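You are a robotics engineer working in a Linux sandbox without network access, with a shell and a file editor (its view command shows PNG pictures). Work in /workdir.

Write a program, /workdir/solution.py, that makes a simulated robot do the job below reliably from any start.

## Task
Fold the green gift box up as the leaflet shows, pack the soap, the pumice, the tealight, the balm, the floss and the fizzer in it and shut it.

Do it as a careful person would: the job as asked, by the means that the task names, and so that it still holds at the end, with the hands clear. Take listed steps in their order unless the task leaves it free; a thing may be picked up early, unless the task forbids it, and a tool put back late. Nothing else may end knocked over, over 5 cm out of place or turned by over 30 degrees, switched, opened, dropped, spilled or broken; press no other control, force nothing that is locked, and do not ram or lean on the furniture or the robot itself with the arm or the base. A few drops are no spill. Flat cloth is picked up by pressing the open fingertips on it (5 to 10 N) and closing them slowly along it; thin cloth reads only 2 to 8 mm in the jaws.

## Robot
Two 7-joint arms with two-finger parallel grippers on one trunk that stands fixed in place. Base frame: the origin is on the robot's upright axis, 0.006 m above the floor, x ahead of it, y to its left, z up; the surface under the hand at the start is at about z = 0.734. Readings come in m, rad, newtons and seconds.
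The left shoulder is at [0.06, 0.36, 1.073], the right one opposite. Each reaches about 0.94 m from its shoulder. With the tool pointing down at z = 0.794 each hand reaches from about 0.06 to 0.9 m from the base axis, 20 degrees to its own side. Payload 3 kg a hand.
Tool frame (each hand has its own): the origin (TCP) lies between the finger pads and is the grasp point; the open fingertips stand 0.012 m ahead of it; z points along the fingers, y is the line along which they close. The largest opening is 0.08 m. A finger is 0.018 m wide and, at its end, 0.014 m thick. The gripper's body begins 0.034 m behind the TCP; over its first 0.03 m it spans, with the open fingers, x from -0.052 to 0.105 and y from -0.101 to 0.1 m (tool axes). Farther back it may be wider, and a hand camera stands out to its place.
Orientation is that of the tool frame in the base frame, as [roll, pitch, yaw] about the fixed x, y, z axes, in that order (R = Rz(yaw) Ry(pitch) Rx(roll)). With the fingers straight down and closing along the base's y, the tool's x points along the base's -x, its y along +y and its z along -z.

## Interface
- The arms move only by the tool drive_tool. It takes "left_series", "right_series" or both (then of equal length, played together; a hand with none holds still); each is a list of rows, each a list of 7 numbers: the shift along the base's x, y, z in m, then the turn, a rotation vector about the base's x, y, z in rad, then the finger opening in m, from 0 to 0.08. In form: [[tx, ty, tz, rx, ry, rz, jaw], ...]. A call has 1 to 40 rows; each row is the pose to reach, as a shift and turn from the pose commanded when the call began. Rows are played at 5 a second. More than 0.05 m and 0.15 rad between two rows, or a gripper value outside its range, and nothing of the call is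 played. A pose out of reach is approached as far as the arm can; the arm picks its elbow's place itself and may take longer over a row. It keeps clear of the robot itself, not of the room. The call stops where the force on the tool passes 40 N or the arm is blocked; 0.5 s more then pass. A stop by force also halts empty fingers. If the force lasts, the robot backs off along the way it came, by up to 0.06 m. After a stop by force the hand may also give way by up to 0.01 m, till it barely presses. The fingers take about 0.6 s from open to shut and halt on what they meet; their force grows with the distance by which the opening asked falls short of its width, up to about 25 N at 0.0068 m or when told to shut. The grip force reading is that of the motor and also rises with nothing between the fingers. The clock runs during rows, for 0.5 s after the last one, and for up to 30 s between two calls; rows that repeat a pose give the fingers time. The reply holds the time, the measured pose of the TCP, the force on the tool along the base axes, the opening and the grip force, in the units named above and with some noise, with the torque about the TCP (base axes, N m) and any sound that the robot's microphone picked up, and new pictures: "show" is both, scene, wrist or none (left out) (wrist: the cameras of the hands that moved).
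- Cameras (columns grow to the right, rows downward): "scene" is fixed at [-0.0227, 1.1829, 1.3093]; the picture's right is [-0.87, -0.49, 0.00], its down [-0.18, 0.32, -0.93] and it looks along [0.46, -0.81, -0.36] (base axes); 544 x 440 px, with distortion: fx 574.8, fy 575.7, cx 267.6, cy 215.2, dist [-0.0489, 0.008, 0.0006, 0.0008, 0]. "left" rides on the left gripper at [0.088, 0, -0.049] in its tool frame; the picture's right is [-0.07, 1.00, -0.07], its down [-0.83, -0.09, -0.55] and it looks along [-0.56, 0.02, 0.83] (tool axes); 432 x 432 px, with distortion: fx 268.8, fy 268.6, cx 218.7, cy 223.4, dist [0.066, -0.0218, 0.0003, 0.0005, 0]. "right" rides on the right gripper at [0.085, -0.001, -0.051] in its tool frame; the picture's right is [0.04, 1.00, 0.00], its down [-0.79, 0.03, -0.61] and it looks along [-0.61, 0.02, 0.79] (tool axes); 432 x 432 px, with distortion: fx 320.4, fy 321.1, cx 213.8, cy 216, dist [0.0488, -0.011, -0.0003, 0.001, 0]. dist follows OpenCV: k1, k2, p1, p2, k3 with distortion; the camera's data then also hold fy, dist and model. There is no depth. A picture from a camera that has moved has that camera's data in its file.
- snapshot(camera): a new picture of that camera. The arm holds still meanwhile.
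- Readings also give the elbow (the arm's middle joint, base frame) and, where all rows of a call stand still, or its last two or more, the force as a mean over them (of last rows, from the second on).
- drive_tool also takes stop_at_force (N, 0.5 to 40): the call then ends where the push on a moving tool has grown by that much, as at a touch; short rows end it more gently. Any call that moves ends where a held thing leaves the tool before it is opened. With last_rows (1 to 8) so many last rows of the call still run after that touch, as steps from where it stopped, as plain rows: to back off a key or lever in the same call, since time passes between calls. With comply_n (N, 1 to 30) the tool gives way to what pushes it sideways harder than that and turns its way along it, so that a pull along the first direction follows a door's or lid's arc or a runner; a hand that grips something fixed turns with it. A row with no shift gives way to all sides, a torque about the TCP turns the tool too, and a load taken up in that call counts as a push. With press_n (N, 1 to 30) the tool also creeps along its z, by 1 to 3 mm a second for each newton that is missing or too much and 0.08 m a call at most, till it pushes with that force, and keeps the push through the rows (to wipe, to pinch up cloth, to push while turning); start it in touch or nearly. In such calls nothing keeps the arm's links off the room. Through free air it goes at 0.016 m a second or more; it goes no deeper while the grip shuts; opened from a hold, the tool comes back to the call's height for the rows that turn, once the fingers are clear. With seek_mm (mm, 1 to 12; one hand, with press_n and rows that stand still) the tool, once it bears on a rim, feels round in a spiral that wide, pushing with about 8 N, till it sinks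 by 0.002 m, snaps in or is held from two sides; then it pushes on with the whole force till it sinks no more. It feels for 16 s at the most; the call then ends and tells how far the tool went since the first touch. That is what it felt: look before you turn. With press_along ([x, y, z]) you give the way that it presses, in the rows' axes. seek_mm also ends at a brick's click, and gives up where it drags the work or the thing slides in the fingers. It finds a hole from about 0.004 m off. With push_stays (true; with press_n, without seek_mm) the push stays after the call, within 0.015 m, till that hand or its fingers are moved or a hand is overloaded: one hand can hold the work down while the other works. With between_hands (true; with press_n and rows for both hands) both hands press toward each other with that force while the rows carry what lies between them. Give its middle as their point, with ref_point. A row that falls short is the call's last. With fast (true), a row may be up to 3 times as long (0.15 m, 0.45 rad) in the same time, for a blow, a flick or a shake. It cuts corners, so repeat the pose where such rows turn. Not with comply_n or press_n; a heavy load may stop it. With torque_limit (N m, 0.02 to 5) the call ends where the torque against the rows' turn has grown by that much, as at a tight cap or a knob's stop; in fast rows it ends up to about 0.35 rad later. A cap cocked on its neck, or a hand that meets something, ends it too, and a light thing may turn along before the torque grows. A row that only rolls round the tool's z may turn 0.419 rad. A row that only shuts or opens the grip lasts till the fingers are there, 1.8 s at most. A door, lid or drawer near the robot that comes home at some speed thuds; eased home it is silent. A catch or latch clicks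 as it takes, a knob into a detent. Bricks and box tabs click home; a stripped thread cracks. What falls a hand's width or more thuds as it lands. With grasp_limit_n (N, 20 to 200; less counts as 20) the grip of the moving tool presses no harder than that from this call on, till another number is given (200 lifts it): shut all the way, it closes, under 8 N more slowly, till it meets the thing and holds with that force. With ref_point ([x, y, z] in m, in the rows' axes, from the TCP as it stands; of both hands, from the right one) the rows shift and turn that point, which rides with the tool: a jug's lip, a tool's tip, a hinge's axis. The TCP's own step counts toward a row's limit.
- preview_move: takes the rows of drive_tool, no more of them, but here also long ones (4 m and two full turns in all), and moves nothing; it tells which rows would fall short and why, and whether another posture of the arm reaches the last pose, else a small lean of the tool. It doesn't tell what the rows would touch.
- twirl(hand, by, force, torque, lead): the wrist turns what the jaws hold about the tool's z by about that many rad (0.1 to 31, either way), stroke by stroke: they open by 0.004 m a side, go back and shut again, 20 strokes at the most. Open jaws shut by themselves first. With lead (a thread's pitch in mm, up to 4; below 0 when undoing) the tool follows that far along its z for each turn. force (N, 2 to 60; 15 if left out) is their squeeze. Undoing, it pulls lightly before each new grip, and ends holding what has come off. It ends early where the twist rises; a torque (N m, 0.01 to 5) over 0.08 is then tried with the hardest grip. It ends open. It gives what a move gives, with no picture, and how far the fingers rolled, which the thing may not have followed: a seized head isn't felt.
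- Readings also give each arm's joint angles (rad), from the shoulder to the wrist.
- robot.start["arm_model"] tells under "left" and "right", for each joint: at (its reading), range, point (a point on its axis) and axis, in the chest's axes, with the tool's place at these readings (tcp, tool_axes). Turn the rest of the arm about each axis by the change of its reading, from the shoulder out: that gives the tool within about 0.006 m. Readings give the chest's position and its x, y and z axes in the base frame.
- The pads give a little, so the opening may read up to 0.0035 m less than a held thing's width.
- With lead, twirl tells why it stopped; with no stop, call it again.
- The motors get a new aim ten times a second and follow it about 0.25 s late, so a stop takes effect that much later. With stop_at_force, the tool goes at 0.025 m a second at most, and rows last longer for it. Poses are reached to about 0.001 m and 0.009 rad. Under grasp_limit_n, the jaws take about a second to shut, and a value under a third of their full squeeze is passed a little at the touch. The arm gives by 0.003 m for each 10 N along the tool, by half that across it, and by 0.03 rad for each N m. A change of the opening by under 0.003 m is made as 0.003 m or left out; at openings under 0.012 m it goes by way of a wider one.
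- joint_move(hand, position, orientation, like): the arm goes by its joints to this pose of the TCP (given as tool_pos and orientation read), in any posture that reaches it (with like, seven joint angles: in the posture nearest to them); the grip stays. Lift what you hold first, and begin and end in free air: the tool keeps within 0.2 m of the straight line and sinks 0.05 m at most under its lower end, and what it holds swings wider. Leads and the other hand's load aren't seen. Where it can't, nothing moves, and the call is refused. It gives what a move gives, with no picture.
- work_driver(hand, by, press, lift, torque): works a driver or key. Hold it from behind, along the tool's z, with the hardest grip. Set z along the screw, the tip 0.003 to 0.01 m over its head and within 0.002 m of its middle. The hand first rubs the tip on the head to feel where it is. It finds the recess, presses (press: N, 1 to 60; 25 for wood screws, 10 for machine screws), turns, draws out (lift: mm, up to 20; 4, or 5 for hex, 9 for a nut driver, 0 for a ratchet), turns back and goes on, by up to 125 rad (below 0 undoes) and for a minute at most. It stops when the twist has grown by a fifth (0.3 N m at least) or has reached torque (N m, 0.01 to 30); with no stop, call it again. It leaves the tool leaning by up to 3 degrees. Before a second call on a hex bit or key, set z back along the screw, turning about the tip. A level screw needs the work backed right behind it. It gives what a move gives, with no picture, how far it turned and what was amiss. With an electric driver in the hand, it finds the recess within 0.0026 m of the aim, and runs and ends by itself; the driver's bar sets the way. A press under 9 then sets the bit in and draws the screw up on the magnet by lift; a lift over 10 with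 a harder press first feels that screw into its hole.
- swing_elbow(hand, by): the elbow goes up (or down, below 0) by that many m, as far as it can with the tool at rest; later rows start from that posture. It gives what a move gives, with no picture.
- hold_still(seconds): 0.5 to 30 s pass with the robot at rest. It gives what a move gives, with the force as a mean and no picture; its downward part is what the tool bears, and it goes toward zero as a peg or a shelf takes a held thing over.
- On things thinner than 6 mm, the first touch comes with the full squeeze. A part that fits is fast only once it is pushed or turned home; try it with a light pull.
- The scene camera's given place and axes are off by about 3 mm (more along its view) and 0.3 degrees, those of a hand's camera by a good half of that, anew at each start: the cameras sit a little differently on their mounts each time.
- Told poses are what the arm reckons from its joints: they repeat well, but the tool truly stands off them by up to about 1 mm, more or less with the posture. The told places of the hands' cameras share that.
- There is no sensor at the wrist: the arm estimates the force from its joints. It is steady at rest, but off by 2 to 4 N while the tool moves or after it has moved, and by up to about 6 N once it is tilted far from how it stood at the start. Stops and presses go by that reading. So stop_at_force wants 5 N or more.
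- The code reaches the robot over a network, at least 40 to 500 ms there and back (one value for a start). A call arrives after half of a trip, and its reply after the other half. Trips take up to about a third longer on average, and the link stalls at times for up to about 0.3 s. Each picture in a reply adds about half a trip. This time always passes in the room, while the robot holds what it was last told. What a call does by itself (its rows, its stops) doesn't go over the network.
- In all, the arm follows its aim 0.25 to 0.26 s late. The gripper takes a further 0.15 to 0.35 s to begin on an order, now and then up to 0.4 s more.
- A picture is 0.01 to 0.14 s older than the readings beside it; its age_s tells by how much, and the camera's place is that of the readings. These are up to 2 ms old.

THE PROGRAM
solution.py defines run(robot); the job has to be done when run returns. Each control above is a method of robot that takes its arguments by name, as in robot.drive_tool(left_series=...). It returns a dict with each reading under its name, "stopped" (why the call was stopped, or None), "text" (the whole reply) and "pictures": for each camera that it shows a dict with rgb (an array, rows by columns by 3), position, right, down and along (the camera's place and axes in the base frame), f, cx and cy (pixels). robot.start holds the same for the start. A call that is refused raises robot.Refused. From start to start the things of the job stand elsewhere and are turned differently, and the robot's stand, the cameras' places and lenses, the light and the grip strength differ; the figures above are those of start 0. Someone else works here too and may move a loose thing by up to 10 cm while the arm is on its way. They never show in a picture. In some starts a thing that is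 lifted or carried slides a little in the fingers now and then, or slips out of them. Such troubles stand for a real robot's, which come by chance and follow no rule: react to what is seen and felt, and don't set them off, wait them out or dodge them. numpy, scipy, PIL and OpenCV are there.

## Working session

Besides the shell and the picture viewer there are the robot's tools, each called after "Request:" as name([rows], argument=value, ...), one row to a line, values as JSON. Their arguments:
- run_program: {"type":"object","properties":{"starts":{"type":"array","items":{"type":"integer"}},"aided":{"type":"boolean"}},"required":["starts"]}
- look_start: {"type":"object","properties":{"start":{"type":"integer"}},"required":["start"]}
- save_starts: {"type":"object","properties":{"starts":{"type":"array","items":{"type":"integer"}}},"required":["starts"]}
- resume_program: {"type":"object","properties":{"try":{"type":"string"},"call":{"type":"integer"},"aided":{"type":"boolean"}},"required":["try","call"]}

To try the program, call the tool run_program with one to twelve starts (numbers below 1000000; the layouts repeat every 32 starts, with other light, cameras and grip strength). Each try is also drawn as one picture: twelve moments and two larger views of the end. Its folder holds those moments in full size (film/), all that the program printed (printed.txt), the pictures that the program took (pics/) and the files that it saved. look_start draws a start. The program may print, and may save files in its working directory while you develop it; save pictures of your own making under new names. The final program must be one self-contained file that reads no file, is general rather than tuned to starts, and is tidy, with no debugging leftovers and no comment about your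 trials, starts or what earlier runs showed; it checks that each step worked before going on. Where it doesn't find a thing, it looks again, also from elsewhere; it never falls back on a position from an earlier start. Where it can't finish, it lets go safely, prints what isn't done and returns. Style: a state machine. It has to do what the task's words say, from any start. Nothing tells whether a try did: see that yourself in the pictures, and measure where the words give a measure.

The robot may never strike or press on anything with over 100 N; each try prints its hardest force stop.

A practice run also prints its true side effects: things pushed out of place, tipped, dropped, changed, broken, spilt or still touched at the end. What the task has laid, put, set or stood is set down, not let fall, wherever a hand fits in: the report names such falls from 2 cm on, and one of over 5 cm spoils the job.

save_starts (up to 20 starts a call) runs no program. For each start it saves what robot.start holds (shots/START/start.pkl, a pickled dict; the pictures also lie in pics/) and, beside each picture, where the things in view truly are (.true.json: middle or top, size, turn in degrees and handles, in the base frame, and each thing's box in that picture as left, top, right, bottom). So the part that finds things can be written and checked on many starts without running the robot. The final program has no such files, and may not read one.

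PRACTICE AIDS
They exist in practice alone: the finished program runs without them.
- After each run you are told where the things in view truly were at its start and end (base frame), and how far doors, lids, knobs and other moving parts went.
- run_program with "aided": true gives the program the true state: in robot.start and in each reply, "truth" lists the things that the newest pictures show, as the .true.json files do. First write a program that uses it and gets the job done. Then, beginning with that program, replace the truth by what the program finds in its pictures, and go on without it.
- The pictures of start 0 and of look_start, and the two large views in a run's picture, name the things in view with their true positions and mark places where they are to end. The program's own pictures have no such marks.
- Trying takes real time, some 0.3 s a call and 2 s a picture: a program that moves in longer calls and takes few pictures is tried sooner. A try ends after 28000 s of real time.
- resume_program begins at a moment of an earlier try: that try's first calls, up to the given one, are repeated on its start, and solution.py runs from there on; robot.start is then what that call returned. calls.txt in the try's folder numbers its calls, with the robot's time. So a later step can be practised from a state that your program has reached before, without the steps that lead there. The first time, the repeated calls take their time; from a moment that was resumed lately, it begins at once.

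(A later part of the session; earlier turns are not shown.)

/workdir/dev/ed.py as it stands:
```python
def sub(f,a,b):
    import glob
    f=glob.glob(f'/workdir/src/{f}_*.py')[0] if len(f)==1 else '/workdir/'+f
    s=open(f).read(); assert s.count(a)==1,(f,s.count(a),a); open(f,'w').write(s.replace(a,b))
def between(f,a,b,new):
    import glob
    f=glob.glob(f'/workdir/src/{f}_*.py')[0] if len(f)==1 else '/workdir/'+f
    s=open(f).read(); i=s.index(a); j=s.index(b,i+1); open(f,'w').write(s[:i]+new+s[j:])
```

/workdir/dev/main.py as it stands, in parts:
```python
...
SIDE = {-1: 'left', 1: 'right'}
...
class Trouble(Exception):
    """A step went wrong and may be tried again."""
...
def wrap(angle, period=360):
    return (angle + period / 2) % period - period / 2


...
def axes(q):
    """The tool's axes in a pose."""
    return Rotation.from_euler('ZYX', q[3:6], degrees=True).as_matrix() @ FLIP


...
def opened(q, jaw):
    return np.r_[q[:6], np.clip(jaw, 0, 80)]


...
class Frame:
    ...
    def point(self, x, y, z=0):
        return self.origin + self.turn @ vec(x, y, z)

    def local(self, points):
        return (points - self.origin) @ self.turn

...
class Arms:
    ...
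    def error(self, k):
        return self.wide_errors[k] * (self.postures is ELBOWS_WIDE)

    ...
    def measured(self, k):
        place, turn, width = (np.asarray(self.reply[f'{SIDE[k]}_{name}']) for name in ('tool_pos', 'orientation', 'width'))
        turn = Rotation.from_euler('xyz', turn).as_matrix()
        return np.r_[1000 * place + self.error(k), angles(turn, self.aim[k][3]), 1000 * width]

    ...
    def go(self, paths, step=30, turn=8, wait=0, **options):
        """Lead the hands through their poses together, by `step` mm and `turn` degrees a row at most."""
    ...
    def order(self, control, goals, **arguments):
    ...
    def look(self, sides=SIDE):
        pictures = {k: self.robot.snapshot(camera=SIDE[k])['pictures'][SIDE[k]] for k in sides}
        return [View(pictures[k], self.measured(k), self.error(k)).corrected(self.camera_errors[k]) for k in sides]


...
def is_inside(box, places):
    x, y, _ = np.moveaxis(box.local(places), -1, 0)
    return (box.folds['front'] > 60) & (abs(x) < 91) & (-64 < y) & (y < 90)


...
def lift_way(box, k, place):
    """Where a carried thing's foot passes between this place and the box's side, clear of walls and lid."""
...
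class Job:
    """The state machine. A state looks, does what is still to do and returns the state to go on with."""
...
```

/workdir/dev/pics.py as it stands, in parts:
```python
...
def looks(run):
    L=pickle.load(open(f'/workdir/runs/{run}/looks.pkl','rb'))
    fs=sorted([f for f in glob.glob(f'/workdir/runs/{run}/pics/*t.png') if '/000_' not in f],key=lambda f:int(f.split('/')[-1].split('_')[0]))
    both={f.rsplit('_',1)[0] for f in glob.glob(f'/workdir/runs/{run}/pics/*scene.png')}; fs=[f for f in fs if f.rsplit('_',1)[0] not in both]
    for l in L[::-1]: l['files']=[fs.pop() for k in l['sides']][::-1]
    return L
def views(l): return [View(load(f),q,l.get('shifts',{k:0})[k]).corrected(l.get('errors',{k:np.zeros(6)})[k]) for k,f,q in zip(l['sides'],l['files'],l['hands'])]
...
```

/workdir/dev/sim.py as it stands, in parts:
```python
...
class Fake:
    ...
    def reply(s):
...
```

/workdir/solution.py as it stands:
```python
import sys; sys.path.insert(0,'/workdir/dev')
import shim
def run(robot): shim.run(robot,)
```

```bash
cd /workdir/dev && ./d 066_start45 24 56 q | sed 's/|\[[^]]*\] F\[[^]]*\] w[0-9.]*//g'; sed -n 24,56p ../runs/066_start45/calls.txt | grep joint; grep -h REACH ../runs/066_start4[05]/log.txt; echo; ./d 066_start40 30 56 q | sed 's/|\[[^]]*\] F\[[^]]*\] w[0-9.]*//g';  sed -n 24,56p ../runs/066_start40/calls.txt | grep joint; echo; ./d 066_start45 335 343; grep -A5 "saw flos" ../runs/066_start45/log.txt | cut -c1-150; grep -c joint ../runs/066*/calls.txt
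```

```text
24 probe 1179  q[23, 16, 4, 161, -21, 3, -41]  q[10, 14, -1, 168, -14, -2, -68] 
25 probe 1179  q[27, 20, 1, 160, -22, 1, -40]  q[12, 17, -3, 167, -14, -4, -68] 
26 travel 703  q[15, 24, 22, 106, -11, 53, -46]  q[-3, 8, 17, 128, -3, 45, -75] 
29 travel 703  q[15, 24, 22, 106, -11, 52, -46]  q[-3, 8, 18, 128, -3, 45, -75] 
30 travel 703  q[15, 24, 22, 106, -11, 52, -46]  q[-3, 8, 18, 128, -3, 45, -75] 
33 travel 703  q[15, 24, 22, 106, -11, 53, -46]  q[-3, 8, 18, 128, -3, 45, -75] 
35 let_go 1515  q[15, 24, 22, 106, -11, 53, -46]  q[-3, 8, 18, 128, -3, 45, -75] 
36 let_go 1515  q[15, 24, 22, 106, -11, 53, -46]  q[-3, 8, 18, 128, -3, 45, -75] 
37 let_go 1520  q[15, 24, 22, 106, -11, 53, -46]  q[-3, 8, 18, 128, -3, 45, -75] 
38 let_go 1520  q[15, 24, 22, 106, -11, 53, -46]  q[-3, 8, 18, 128, -3, 45, -75] 
39 travel 703  q[15, 24, 22, 106, -11, 53, -46]  q[-3, 8, 18, 128, -3, 45, -75] 
40 travel 703  q[15, 24, 22, 106, -11, 53, -46]  q[-3, 8, 18, 128, -3, 45, -75] 
43 travel 703  q[15, 24, 22, 106, -11, 53, -46]  q[-3, 8, 18, 128, -3, 45, -75] 
45 let_go 1515  q[15, 24, 22, 106, -11, 53, -46]  q[-3, 8, 18, 128, -3, 45, -75] 
46 let_go 1515  q[15, 24, 22, 106, -11, 53, -46]  q[-3, 8, 18, 128, -3, 45, -75] 
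47 let_go 1520  q[15, 24, 22, 106, -11, 53, -46]  q[-3, 8, 18, 128, -3, 45, -75] 
48 let_go 1520  q[15, 24, 22, 106, -11, 53, -46]  q[-3, 8, 18, 128, -3, 45, -75] 
49 travel 703  q[15, 24, 22, 106, -11, 53, -46]  q[-3, 8, 18, 128, -3, 45, -75] 
50 travel 703  q[15, 24, 22, 106, -11, 53, -46]  q[-3, 8, 18, 128, -3, 45, -75] 
53 travel 703  q[15, 24, 22, 106, -11, 53, -46]  q[-3, 8, 18, 128, -3, 45, -75] 
52 63.1 s joint_move
53 65.8 s joint_move

30 travel 703  q[29, 34, 4, 89, -2, 58, -61]  q[-6, 16, 19, 118, -7, 47, -68] 
33 travel 703  q[29, 34, 4, 87, -2, 58, -61]  q[-6, 16, 19, 117, -7, 48, -68] 
38 travel 703  q[-13, 56, 65, 85, -52, 73, -36]  q[-56, 52, 80, 113, -57, 69, -38] 
41 travel 703  q[-13, 56, 65, 85, -52, 73, -36]  q[-56, 52, 80, 113, -57, 69, -38] 
43 let_go 1515  q[-13, 56, 65, 85, -52, 73, -36]  q[-56, 52, 80, 113, -57, 69, -38] 
44 let_go 1515  q[-13, 56, 65, 85, -52, 73, -36]  q[-56, 52, 80, 113, -57, 69, -38] 
45 let_go 1520  q[-13, 56, 65, 85, -52, 73, -36]  q[-56, 52, 80, 113, -57, 69, -38] 
46 let_go 1520  q[-13, 56, 65, 85, -52, 73, -36]  q[-56, 52, 80, 113, -57, 69, -38] 
47 travel 703  q[-13, 56, 65, 85, -52, 73, -36]  q[-56, 52, 80, 113, -57, 69, -38] 
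49 let_go 1515  q[-13, 56, 65, 85, -52, 73, -36]  q[-56, 52, 80, 113, -57, 69, -38] 
50 let_go 1515  q[-13, 56, 65, 85, -52, 73, -36]  q[-56, 52, 80, 113, -57, 69, -38] 
51 let_go 1520  q[-13, 56, 65, 85, -52, 73, -36]  q[-56, 52, 80, 113, -57, 69, -38] 
52 let_go 1520  q[-13, 56, 65, 85, -52, 73, -36]  q[-56, 52, 80, 113, -57, 69, -38] 
53 travel 703  q[-13, 56, 65, 85, -52, 73, -36]  q[-56, 52, 80, 113, -57, 69, -38] 
34 47.8 s joint_move
35 50.5 s joint_move
52 70.0 s joint_move
53 73.1 s joint_move

335 travel 703 |[-0.6 -0.2 0.1] F[ 0 0 -1] w80.0 |[ 0.3 -0.2 0.2] F[ 0 0 -1] w54.7 
337 take 1479 |[-0.3 0. -0.1] F[ 0 0 -1] w80.0 |[0.1 0. 0. ] F[1 0 0] w54.7 
338 take 1480 |[-0.4 0. -0.1] F[ 0 0 -1] w80.0 |[-0.1 0. 0. ] F[1 0 0] w36.5 
339 carry 1489 |[0. 0. 0.] F[ 0 0 -1] w80.0 |[0. 0. 0.] F[0 0 0] w15.0 
340 let_go 1502 |[ 0. 0. -0.1] F[ 0 0 -1] w80.0 |[0.3 0.1 0.1] F[-1 0 0] w0.0 
341 let_go 1515 |[ 0. 0. -0.1] F[ 0 0 -1] w80.0 |[0.3 0.1 0.1] F[-1 0 0] w0.0 
342 let_go 1515 |[ 0. 0. -0.1] F[ 0 0 -1] w80.0 |[0.3 0.1 0.1] F[-1 0 0] w25.0 
343 let_go 1520 |[ 0. 0. -0.1] F[ 0 0 -1] w80.0 |[0.3 0.1 0.1] F[-1 0 0] w25.0 
  saw flos 0.86 e[0.2 0.2] 0 w-1 
  slot [0. 0.] room 4.6
   LEFT 339 
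pack: stopped in row 7 (right hand): the held thing left the tool; the commanded pose is now the measured one
> pack 344 t668  box sup 0.89 err [-0.2 -0.7] 0.1 at [ -1. 106.] -0 ba 32 li 1/-0 fl 56/58 lw 58/56 rw 57/56
  in: balm 0.96 e[ 0.4 -0.7] w-0 r9;
  saw flos 0.85 e[-0.5 -0.6] 0 w-1 
  slot [ 0. -0.] room 4.7
  set_down  F 2 2 
> pack 364 t702  box sup 0.87 err [-0.4 -0.5] 0.1 at [ -1. 106.] -0 ba 32 li 1/-0 fl 56/58 lw 59/56 rw 56/56
  in: flos 0.82 e[ 0.3 -0.7] 1 w-1 r11;
  saw fizz 0.86 e[-0.  -1.3] w0 
../runs/066_start40/calls.txt:14
../runs/066_start44/calls.txt:15
../runs/066_start45/calls.txt:13
../runs/066_start48/calls.txt:13
../runs/066_start49/calls.txt:15
../runs/066_start51/calls.txt:14
../runs/066_start52/calls.txt:14
../runs/066_start62/calls.txt:14
```

```bash
cd /workdir/dev && cat > t1.py <<'E'
from pics import *
ims=[]
for r in('063_start35','066_start45'):
    L=looks(r)
    for l in L:
        if l['by'] in('look_down','take') and 'floss' in l['fresh']:
            t=l['T']['floss']; v=views(l)[0]; c=1000*np.array(t['centre'])
            if np.linalg.norm((v.eye-c)[:2])<(40 if l['by']=='look_down' else 0) or l['by']=='take' and l['thing'].name=='floss':
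                print(r,l['n'],l['by'],c,t['yaw'],t['tilt'],t['size'],'hand',l['hands'][0],'rec',l['things']['floss'].place)
                if l['by']=='take': ims.append(cv2.imread(l['files'][0])[:260])
cv2.imwrite('/tmp/m.png',np.hstack(ims[-4:]))
E
python t1.py; grep -h -B2 -A3 "LEFT.*set_down" ../runs/063_start35/log.txt | cut -c1-160; cat ../runs/066_start45/printed.txt
```

```text
063_start35 41 look_down [ 464. -456.  741.] -175.0 0 [0.043, 0.038, 0.016] hand [ 463.2 -396.6  871.5  270.   -20.2    0.1   80. ] rec [ 461.3 -461.9  730.5]
063_start35 43 take [ 464. -456.  741.] -175.0 0 [0.043, 0.038, 0.016] hand [ 464.8 -456.2  806.8  185.1    0.1    0.    55. ] rec [ 465.1 -455.8  734. ]
063_start35 356 look_down [ 707. -484.  741.] -175.0 0 [0.043, 0.038, 0.016] hand [ 709.2 -418.1  871.3  270.   -19.9    0.2   79.8] rec [ 707.3 -483.9  734. ]
063_start35 358 take [ 707. -484.  741.] -175.0 0 [0.043, 0.038, 0.016] hand [ 706.9 -484.5  807.   185.2    0.     0.4   54.8] rec [ 707.6 -484.2  734. ]
066_start45 334 look_down [ 640. -297.  754.] -60.0 0 [0.043, 0.037, 0.016] hand [ 637.  -233.   882.5  270.1  -19.8   -0.1   79.7] rec [ 641.8 -297.2  745.5]
066_start45 336 take [ 640. -297.  754.] -60.0 0 [0.043, 0.037, 0.016] hand [ 640.5 -297.   818.8  300.     0.2    0.2   54.7] rec [ 640.2 -296.8  745.5]
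066_start45 354 look_down [ 610. -282.  754.] -62.0 0 [0.043, 0.037, 0.016] hand [ 603.8 -218.   881.7  269.9  -19.9   -0.    80. ] rec [ 608.9 -282.5  745.5]
066_start45 358 take [ 610. -282.  754.] -62.0 0 [0.043, 0.037, 0.016] hand [ 609.8 -282.9  819.   298.2    0.1   -0.    54.1] rec [ 609.5 -282.6  745.5]
```

View /tmp/m.png

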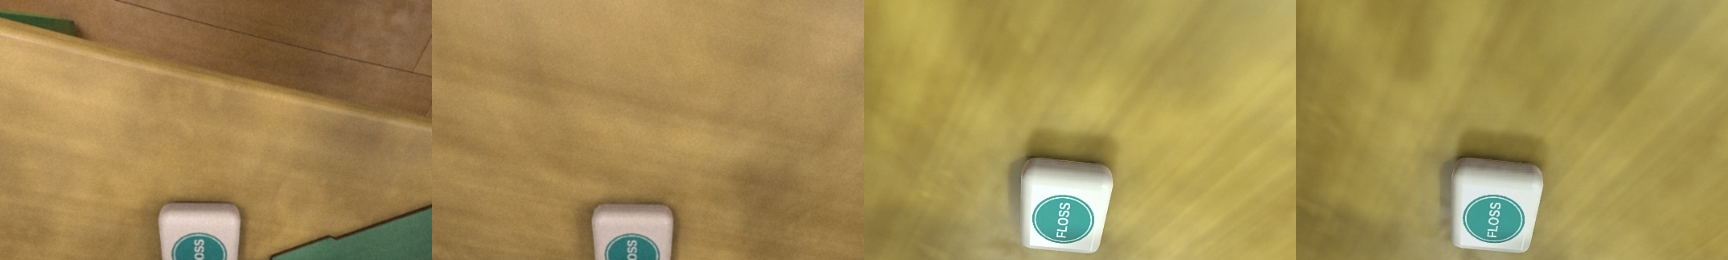

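```bash
cd /workdir/dev && python - <<'E'
from ed import *
between('d',"                place, turn = (q[:3] - self.error(k))","    def look(",'''                self.take_posture(k, q, like)

    def take_posture(self, k, q, like):
        """Go to the pose by the joints; where the arm finds no way, change the posture by halves."""
        place, turn = (q[:3] - self.error(k)) / 1000, Rotation.from_matrix(axes(q)).as_euler('xyz')
        for share in (1, 1, 0.5, 1, 0.5, 1):
            joints = share * np.radians(like) + (1 - share) * np.asarray(self.reply[f'{SIDE[k]}_joint angles'])
            with suppress(Trouble):
                self.order('joint_move', {k: opened(q, self.aim[k][6])}, hand=SIDE[k], position=place.tolist(),
                           orientation=turn.tolist(), like=joints.tolist())
                if share == 1:
                    return
        raise Trouble(f'the {SIDE[k]} arm finds no way into its posture')

''')
E
cat > exp2.py <<'E'
import shim,main
from main import *
DROPS={}
carry=Job.carry
def carryx(self,k,laid,goal):
    d=DROPS.get(laid.name)
    if not d or not is_inside(self.box,laid.place): return carry(self,k,laid,goal)
    x,y=d.pop(0); x*=k if abs(x)>70 else 1
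    start, lead = opened(self.arms.aim[k], 0), goal[:3] - laid.place
    self.arms.go({k: [np.r_[point + lead, start[3:]] for point in lift_way(self.box, k, start[:3] - lead)]+[np.r_[self.box.point(k*140,0,48)+lead,goal[3:]],np.r_[self.box.point(x,y,48)+lead,goal[3:]]]}, 24)
    print('DROP',laid.name,x,y); self.arms.go({k:opened(self.arms.aim[k],self.arms.measured(k)[6]+6)},wait=4)
    raise Trouble('let go on purpose')
Job.carry=carryx
fall=main.find_fallen
def ff(name,views,floor,others):
    t=fall(name,views,floor,others); job=sys._getframe(1).f_locals['self']; u=job.arms.robot.T[name]
    print('FALLEN',job.arms.robot.n,name,job.box.local(t.place),t.face,t.plain,f'{t.score:.2f}','true',job.box.local(1000*np.array(u['centre'])),u['tilt'],name in job.arms.robot.fresh); return t
import sys; main.find_fallen=ff
E
cat > drops <<'E'
#!/bin/bash
cd /workdir/dev; ./use "resume=('$1',$2)$4"; sed -i "s/^import shim/import shim,exp2; exp2.DROPS.update($3)/" ../solution.py
E
chmod +x drops; ./drops 066_start45 269 "soap=[(80,0)],pumice=[(100,0)],tealight=[(85,20)],balm=[(-5,-15)],floss=[(35,-18)],fizzer=[(99,10)]"; cat ../solution.py
```

```text
import sys; sys.path.insert(0,'/workdir/dev')
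import shim,exp2; exp2.DROPS.update(soap=[(80,0)],pumice=[(100,0)],tealight=[(85,20)],balm=[(-5,-15)],floss=[(35,-18)],fizzer=[(99,10)])
def run(robot): shim.run(robot,resume=('066_start45',269))
```

Request:
resume_program(try="066_start45", call=269, aided=true)

```text
start 45: the program ran to its end; ended at 1299 s after 489 calls; force stops 0; side effects: soap was let fall 4 cm into its place; balm was let fall 3 cm into its place; fizzer was let fall 3 cm into its place; picture: runs/067_start45/film.png
truly, at the start (base frame, m): green gift box middle [0.533, -0.126, 0.747], turned -80.0 degrees; soap middle [0.725, -0.306, 0.755], turned -114.0 degrees; green gift box inside top [0.534, -0.126, 0.748], turned -80.0 degrees; pumice middle [0.543, -0.299, 0.754], turned 10.0 degrees; tealight middle [0.62, 0.235, 0.753], turned 91.0 degrees; balm middle [0.585, 0.107, 0.755], turned -56.0 degrees; floss middle [0.64, -0.297, 0.754], turned -60.0 degrees; fizzer middle [0.437, 0.213, 0.755], turned 12.0 degrees; green gift box right front ear middle [0.468, -0.249, 0.747], turned to 0.0 degrees (shut 90.0, open 0.0); green gift box right side middle [0.551, -0.236, 0.747], turned to 0.0 degrees (shut 90.0, open 0.0); green gift box wall top middle [0.428, -0.144, 0.747], turned to -0.0 degrees (shut 90.0, open 0.0); green gift box front wall middle [0.451, -0.14, 0.747], turned to -0.0 degrees (shut 90.0, open 0.0); green gift box inner wall middle [0.407, -0.148, 0.747], turned to -0.0 degrees (shut 90.0, open 0.0); green gift box right back ear middle [0.632, -0.221, 0.747], turned to 0.0 degrees (shut 90.0, open 0.0); green gift box left lid wing middle [0.677, 0.0, 0.747], turned to 0.0 degrees (shut 90.0, open 0.0); green gift box back wall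 middle [0.615, -0.113, 0.747], turned to -0.0 degrees (shut 90.0, open 0.0)
truly, at the end (base frame, m): green gift box middle [0.59, 0.172, 0.747], turned -91.0 degrees; soap middle [0.591, 0.132, 0.758], turned 180.0 degrees; green gift box inside top [0.592, 0.172, 0.748], turned -91.0 degrees; pumice middle [0.581, 0.228, 0.757], turned 59.0 degrees; tealight middle [0.628, 0.253, 0.767], turned 1.0 degrees; balm middle [0.574, 0.18, 0.758], turned -2.0 degrees; floss middle [0.623, 0.193, 0.757], turned -162.0 degrees; fizzer middle [0.601, 0.286, 0.765], turned 163.0 degrees; green gift box left side middle [0.592, 0.264, 0.766], turned to 89.1 degrees (shut 90.0, open 0.0); green gift box left back ear middle [0.655, 0.241, 0.766], turned to 83.1 degrees (shut 90.0, open 0.0); green gift box left lid wing middle [0.732, 0.264, 0.813], turned to 56.7 degrees (shut 90.0, open 0.0); green gift box left front ear middle [0.531, 0.242, 0.766], turned to 89.5 degrees (shut 90.0, open 0.0); green gift box wall top middle [0.529, 0.174, 0.785], turned to 85.5 degrees (shut 90.0, open 0.0); green gift box inner wall middle [0.533, 0.173, 0.767], turned to 93.3 degrees (shut 90.0, open 0.0); green gift box front wall middle [0.526, 0.174, 0.766], turned to 89.2 degrees (shut 90.0, open 0.0); green gift box back wall middle [0.67, 0.17, 0.758], turned to 34.6 degrees (shut 90.0, open 0.0)
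truly, parts that move: green gift box right front ear turns from 90 (shut) to 0 (open) degrees: 0 at the start, -62 to 156 on the way, 89.5 at the end; green gift box right side turns from 90 (shut) to 0 (open) degrees: 0 at the start, 0 to 155.2 on the way, 91.1 at the end; green gift box wall top turns from 90 (shut) to 0 (open) degrees: -0 at the start, -0 to 98.5 on the way, 85.5 at the end; green gift box front wall turns from 90 (shut) to 0 (open) degrees: -0 at the start, -0 to 91.3 on the way, 89.2 at the end; green gift box inner wall turns from 90 (shut) to 0 (open) degrees: -0 at the start, -0 to 110.4 on the way, 93.3 at the end; green gift box right back ear turns from 90 (shut) to 0 (open) degrees: 0 at the start, -62 to 154.4 on the way, 86.1 at the end; green gift box left lid wing turns from 90 (shut) to 0 (open) degrees: 0 at the start, 0 to 104 on the way, 56.7 at the end; green gift box back wall turns from 90 (shut) to 0 (open) degrees: -0 at the start, -0 to 34.6 on the way, 34.6 at the end
```

```bash
cd /workdir/dev && ./s 1
```

```text
== 067_start45
269 soap 
DROP soap 80 0
pack: let go on purpose
 288 
FALLEN 296 soap [38.6 -1.9  3. ] (0, 1, 2) True 0.99 true [39.1 -1.8 12.4] 180 True
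FALLEN 300 soap [38.7 -1.6  3. ] (0, 1, 2) True 0.98 true [39.1 -1.8 12.4] 180 True
 soap {soap 0.98 0.2 0.5  -1 w0 TILT180 ((0, 1, 2), 3)} 300 {soap 0.98 0.2 0.4  -0 w0 TILT180 r22} pumi 
DROP pumice 100 0
pack: let go on purpose
 317 {soap 0.98 0.1 0.4  -0 w0 TILT180 r22} 
FALLEN 325 pumice [119.9  22.1  -0. ] (0, 2, 1) True 0.84 true [118.   23.9  18.4] 95 True
 pumi {pumi 0.84 -1.8 -1.9  4 w-20 TILT95 ((0, 2, 1), 0)} 
pack: stopped in row 11 (right hand): the force on the tool changed by as much as was asked; the commanded pose now lies on the rows line, as far along as the tool got
 332 {soap 0.97 -0.3 -0.2  1 w0 TILT180 r22} 
FALLEN 340 pumice [121.   24.7  -0. ] (0, 2, 1) True 0.91 true [120.   24.7  18.4] 95 True
 pumi {pumi 0.91 -0. -1.  -1 w-20 TILT95 ((0, 2, 1), 0)} 350 {soap 0.97 -0.2 0.3  -0 w0 TILT180 r22} 
FALLEN 358 pumice [301.7  22.8  -0. ] (0, 1, 2) True 0.98 true [301.7  23.2   8.4] 180 True
 pumi {pumi 0.98 -0.4 0.1  0 w-1 TILT180 ((0, 1, 2), 0)} 366 {pumi 0.97 -0.1 -0.3  -4 w-1 TILT180 r5} teal 
DROP tealight -85 20
pack: let go on purpose
 383 {pumi 0.97 0.5 -0.8  -3 w-1 TILT180 r5} 
FALLEN 391 tealight [-80.5  42.7   3. ] (0, 2, 1) True 0.75 true [-80.1  42.   21.4] 87 True
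 teal {teal 0.75 0.8 0.5  -3 w-22 TILT87 ((0, 2, 1), 3)} 402 {teal 0.64 -0.7 -3.4  w2 TILT87 r-14} 
pack: the tealight is not to be seen
 523 {teal 0.70 -1.4 -6.5  w-1 TILT87 r-9} 
pack: the tealight is not to be seen
 617 {teal 0.73 -0.6 -5.3  w-1 TILT87 r-10} balm 
DROP balm -5 -15
pack: let go on purpose
 635 {teal 0.74 0.1 -4.9  w-1 TILT87 r-11} 
FALLEN 643 balm [ -4.  -15.9   3. ] (0, 1, 2) True 0.98 true [ -4.9 -16.7  12.4] 0 True
 balm {balm 0.98 0.8 -1.  w0 ((0, 1, 2), 3)} 643 flos 
DROP floss 35 -18
pack: let go on purpose
 660 
FALLEN 668 floss [ 39.7 -18.4  21. ] (0, 1, 2) False 0.86 true [ 39.9 -18.2  29.4] 0 True
 flos {flos 0.86 -0.2 0.2  1 w0 ((0, 1, 2), 21)} 
pack: stopped in row 11 (left hand): the force on the tool changed by as much as was asked; the commanded pose now lies on the rows line, as far along as the tool got
 675 
FALLEN 683 floss [ 39.4 -17.   21. ] (0, 1, 2) False 0.88 true [ 39.2 -16.5  29.4] 0 True
 flos {flos 0.88 -0.5 -0.2  1 w0 ((0, 1, 2), 21)} 692 fizz 
  slot [-10. -49.] room -1.3
DROP fizzer -99 10
pack: let go on purpose
 709 
FALLEN 717 fizzer [-106.5   11.5   -0. ] (0, 2, 1) True 0.65 true [-108.5    9.7   19.4] 84 True
 fizz {fizz 0.65 1.8 -2.  15 w-23 TILT84 ((0, 2, 1), 0)} 
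pack: stopped in row 11 (left hand): the force on the tool changed by as much as was asked; the commanded pose now lies on the rows line, as far along as the tool got
 724 
FALLEN 732 fizzer [-108.6   12.3   -0. ] (0, 2, 1) True 0.69 true [-110.     9.7   19.4] 84 True
 fizz {fizz 0.69 2.6 -1.5  16 w-22 TILT84 ((0, 2, 1), 0)} 
pack: stopped in row 11 (left hand): the force on the tool changed by as much as was asked; the commanded pose now lies on the rows line, as far along as the tool got
 739 
FALLEN 747 fizzer [-109.9   11.5   -0. ] (0, 2, 1) True 0.70 true [-111.     9.1   19.4] 84 True
 fizz {fizz 0.70 2.4 -1.2  16 w-22 TILT84 ((0, 2, 1), 0)} 
pack: stopped in row 11 (left hand): the force on the tool changed by as much as was asked; the commanded pose now lies on the rows line, as far along as the tool got
Could not pack. Not done: pack the things, shut the box.
end 758 1299 cpu 71
```

```bash
cd /workdir/dev && grep -o "> pack [0-9]* .*at \[[^]]*\] [-0-9]*" ../runs/067_start45/log.txt | sed 's/ t[0-9]* .* at//' | tr '\n' ';'; echo; cat > t1.py <<'E'
from pics import *
ims=[]; L=looks('067_start45')
for l in L:
    if l['by']=='take' and l['n'] in(327,342,393,670,719,734):
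        t=l['T'][l['thing'].name]; b=l['box']; q=l['hands'][0]
        print(l['n'],l['thing'].name,b.local(1000*np.array(t['centre'])),'hand',b.local(q[:3])-(0,0,67),wrap(q[3]-b.yaw),q[4:]); ims.append(cv2.imread(l['files'][0]))
cv2.imwrite('/tmp/m.png',np.vstack([np.hstack(ims[:3]),np.hstack(ims[3:6])]))
E
python t1.py; for n in 328 671 720 735; do ./d 067 $n $((n+1)); done; ./d 067 394 396
```

```text
> pack 269 [ -3. 105.] -0;> pack 288 [ -2. 105.] -0;> pack 300 [ -2. 105.] -0;> pack 317 [ -2. 105.] -0;> pack 332 [ -4. 105.] -0;> pack 350 [ -5. 105.] -0;> pack 366 [ -5. 105.] -0;> pack 383 [ -5. 105.] -0;> pack 402 [-175.  212.] -2;> pack 523 [-174.  212.] -2;> pack 617 [-175.  212.] -2;> pack 635 [-174.  212.] -2;> pack 643 [-174.  212.] -2;> pack 660 [-174.  212.] -2;> pack 675 [-173.  208.] -3;> pack 692 [-174.  208.] -3;> pack 709 [-173.  208.] -3;> pack 724 [-172.  208.] -3;> pack 739 [-171.  209.] -3;
327 pumice [118.   23.9  18.4] hand [119.9  21.9  25.2] -81.31446507673218 [ 0.   0.2 25.9]
342 pumice [120.   24.7  18.4] hand [121.3  24.3  24.4] -86.10541081032045 [-0.2  0.3 25.9]
393 tealight [-80.1  42.   21.4] hand [-80.6  42.7  29.7] -90.91325630665153 [-0.1  0.2 25.6]
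670 floss [ 39.9 -18.2  29.4] hand [ 39.7 -18.9  27.2] -172.59884906750835 [ 0.2  0.1 50.9]
719 fizzer [-108.5    9.7   19.4] hand [-106.3   11.4   29.6] -90.21328680430912 [ 0.  -0.3 26.2]
734 fizzer [-110.     9.7   19.4] hand [-108.6   12.3   28.8] -90.10334806992927 [ 0.2 -0.  27.2]
328 take 1489 |[0. 0. 0.] F[1 1 0] w79.7 |[0. 0. 0.] F[1 0 3] w25.9 
329 let_go 1525 |[ 0. 0.1 -0.1] F[1 1 0] w79.7 |[0. 0. 0.] F[1 0 3] w25.9 
671 take 1489 |[0. 0. 0.] F[2 2 1] w50.9 |[0. 0. 0.] F[0 0 0] w79.7 
672 let_go 1525 |[0.2 0. 0.4] F[3 1 0] w54.7 |[ 0.1 0. -0.1] F[0 0 0] w79.7 
720 take 1489 |[0. 0. 0.] F[2 2 1] w26.2 |[0. 0. 0.] F[ 1 0 -1] w79.7 
721 let_go 1525 |[ 0.1 0. -0.1] F[2 1 2] w30.1 |[0. 0. 0.] F[ 1 0 -1] w79.7 
735 take 1489 |[0. 0. 0.] F[-1 0 2] w27.2 |[0. 0. 0.] F[-1 -1 0] w79.7 
736 let_go 1525 |[0. 0.1 0.1] F[0 0 0] w31.4 |[ 0. 0. -0.1] F[-1 -1 -1] w79.7 
394 take 1489 |[-0.3 0.3 0.1] F[ 1 -1 0] w25.6 |[-0.6 -0. -0.5] F[1 0 0] w80.0 
395 take 1490 |[-0.2 0.4 0.1] F[ 1 -1 0] w17.6 |[-0.6 -0. -0.5] F[1 0 0] w80.0 
396 carry 1499 |[-0.7 0.2 -0.9] F[-1 2 -2] w17.6 |[-0.5 -0. -0.5] F[ 0 1 -1] w80.0 
```

View /tmp/m.png

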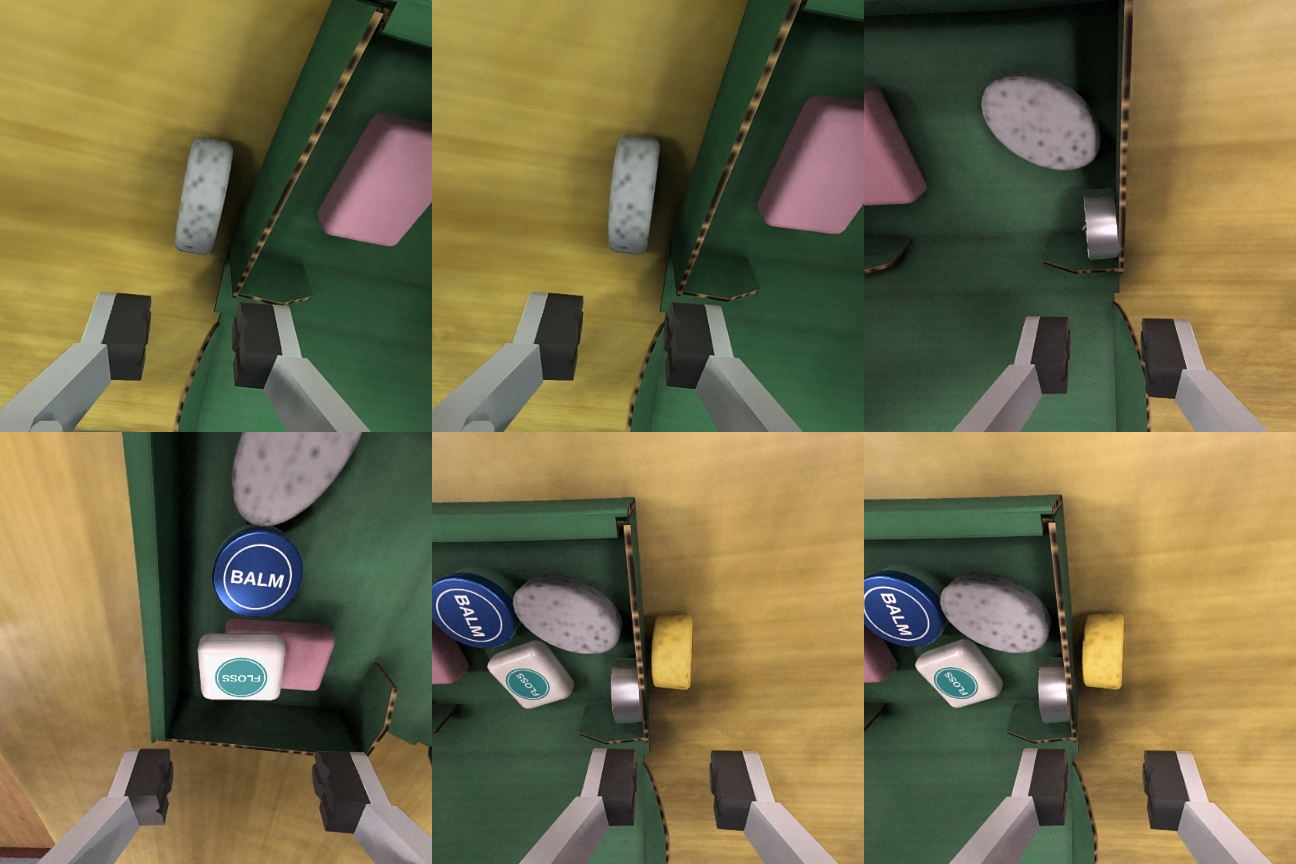

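```bash
cd /workdir && ls && wc -l src/*
```

```text
dev
pics
runs
shots
solution.py
src
start0
  227 src/a_geometry.py
  227 src/b_box.py
  158 src/c_things.py
  120 src/d_arms.py
  272 src/e_strokes.py
  110 src/f_handling.py
  420 src/g_job.py
 1534 total
```

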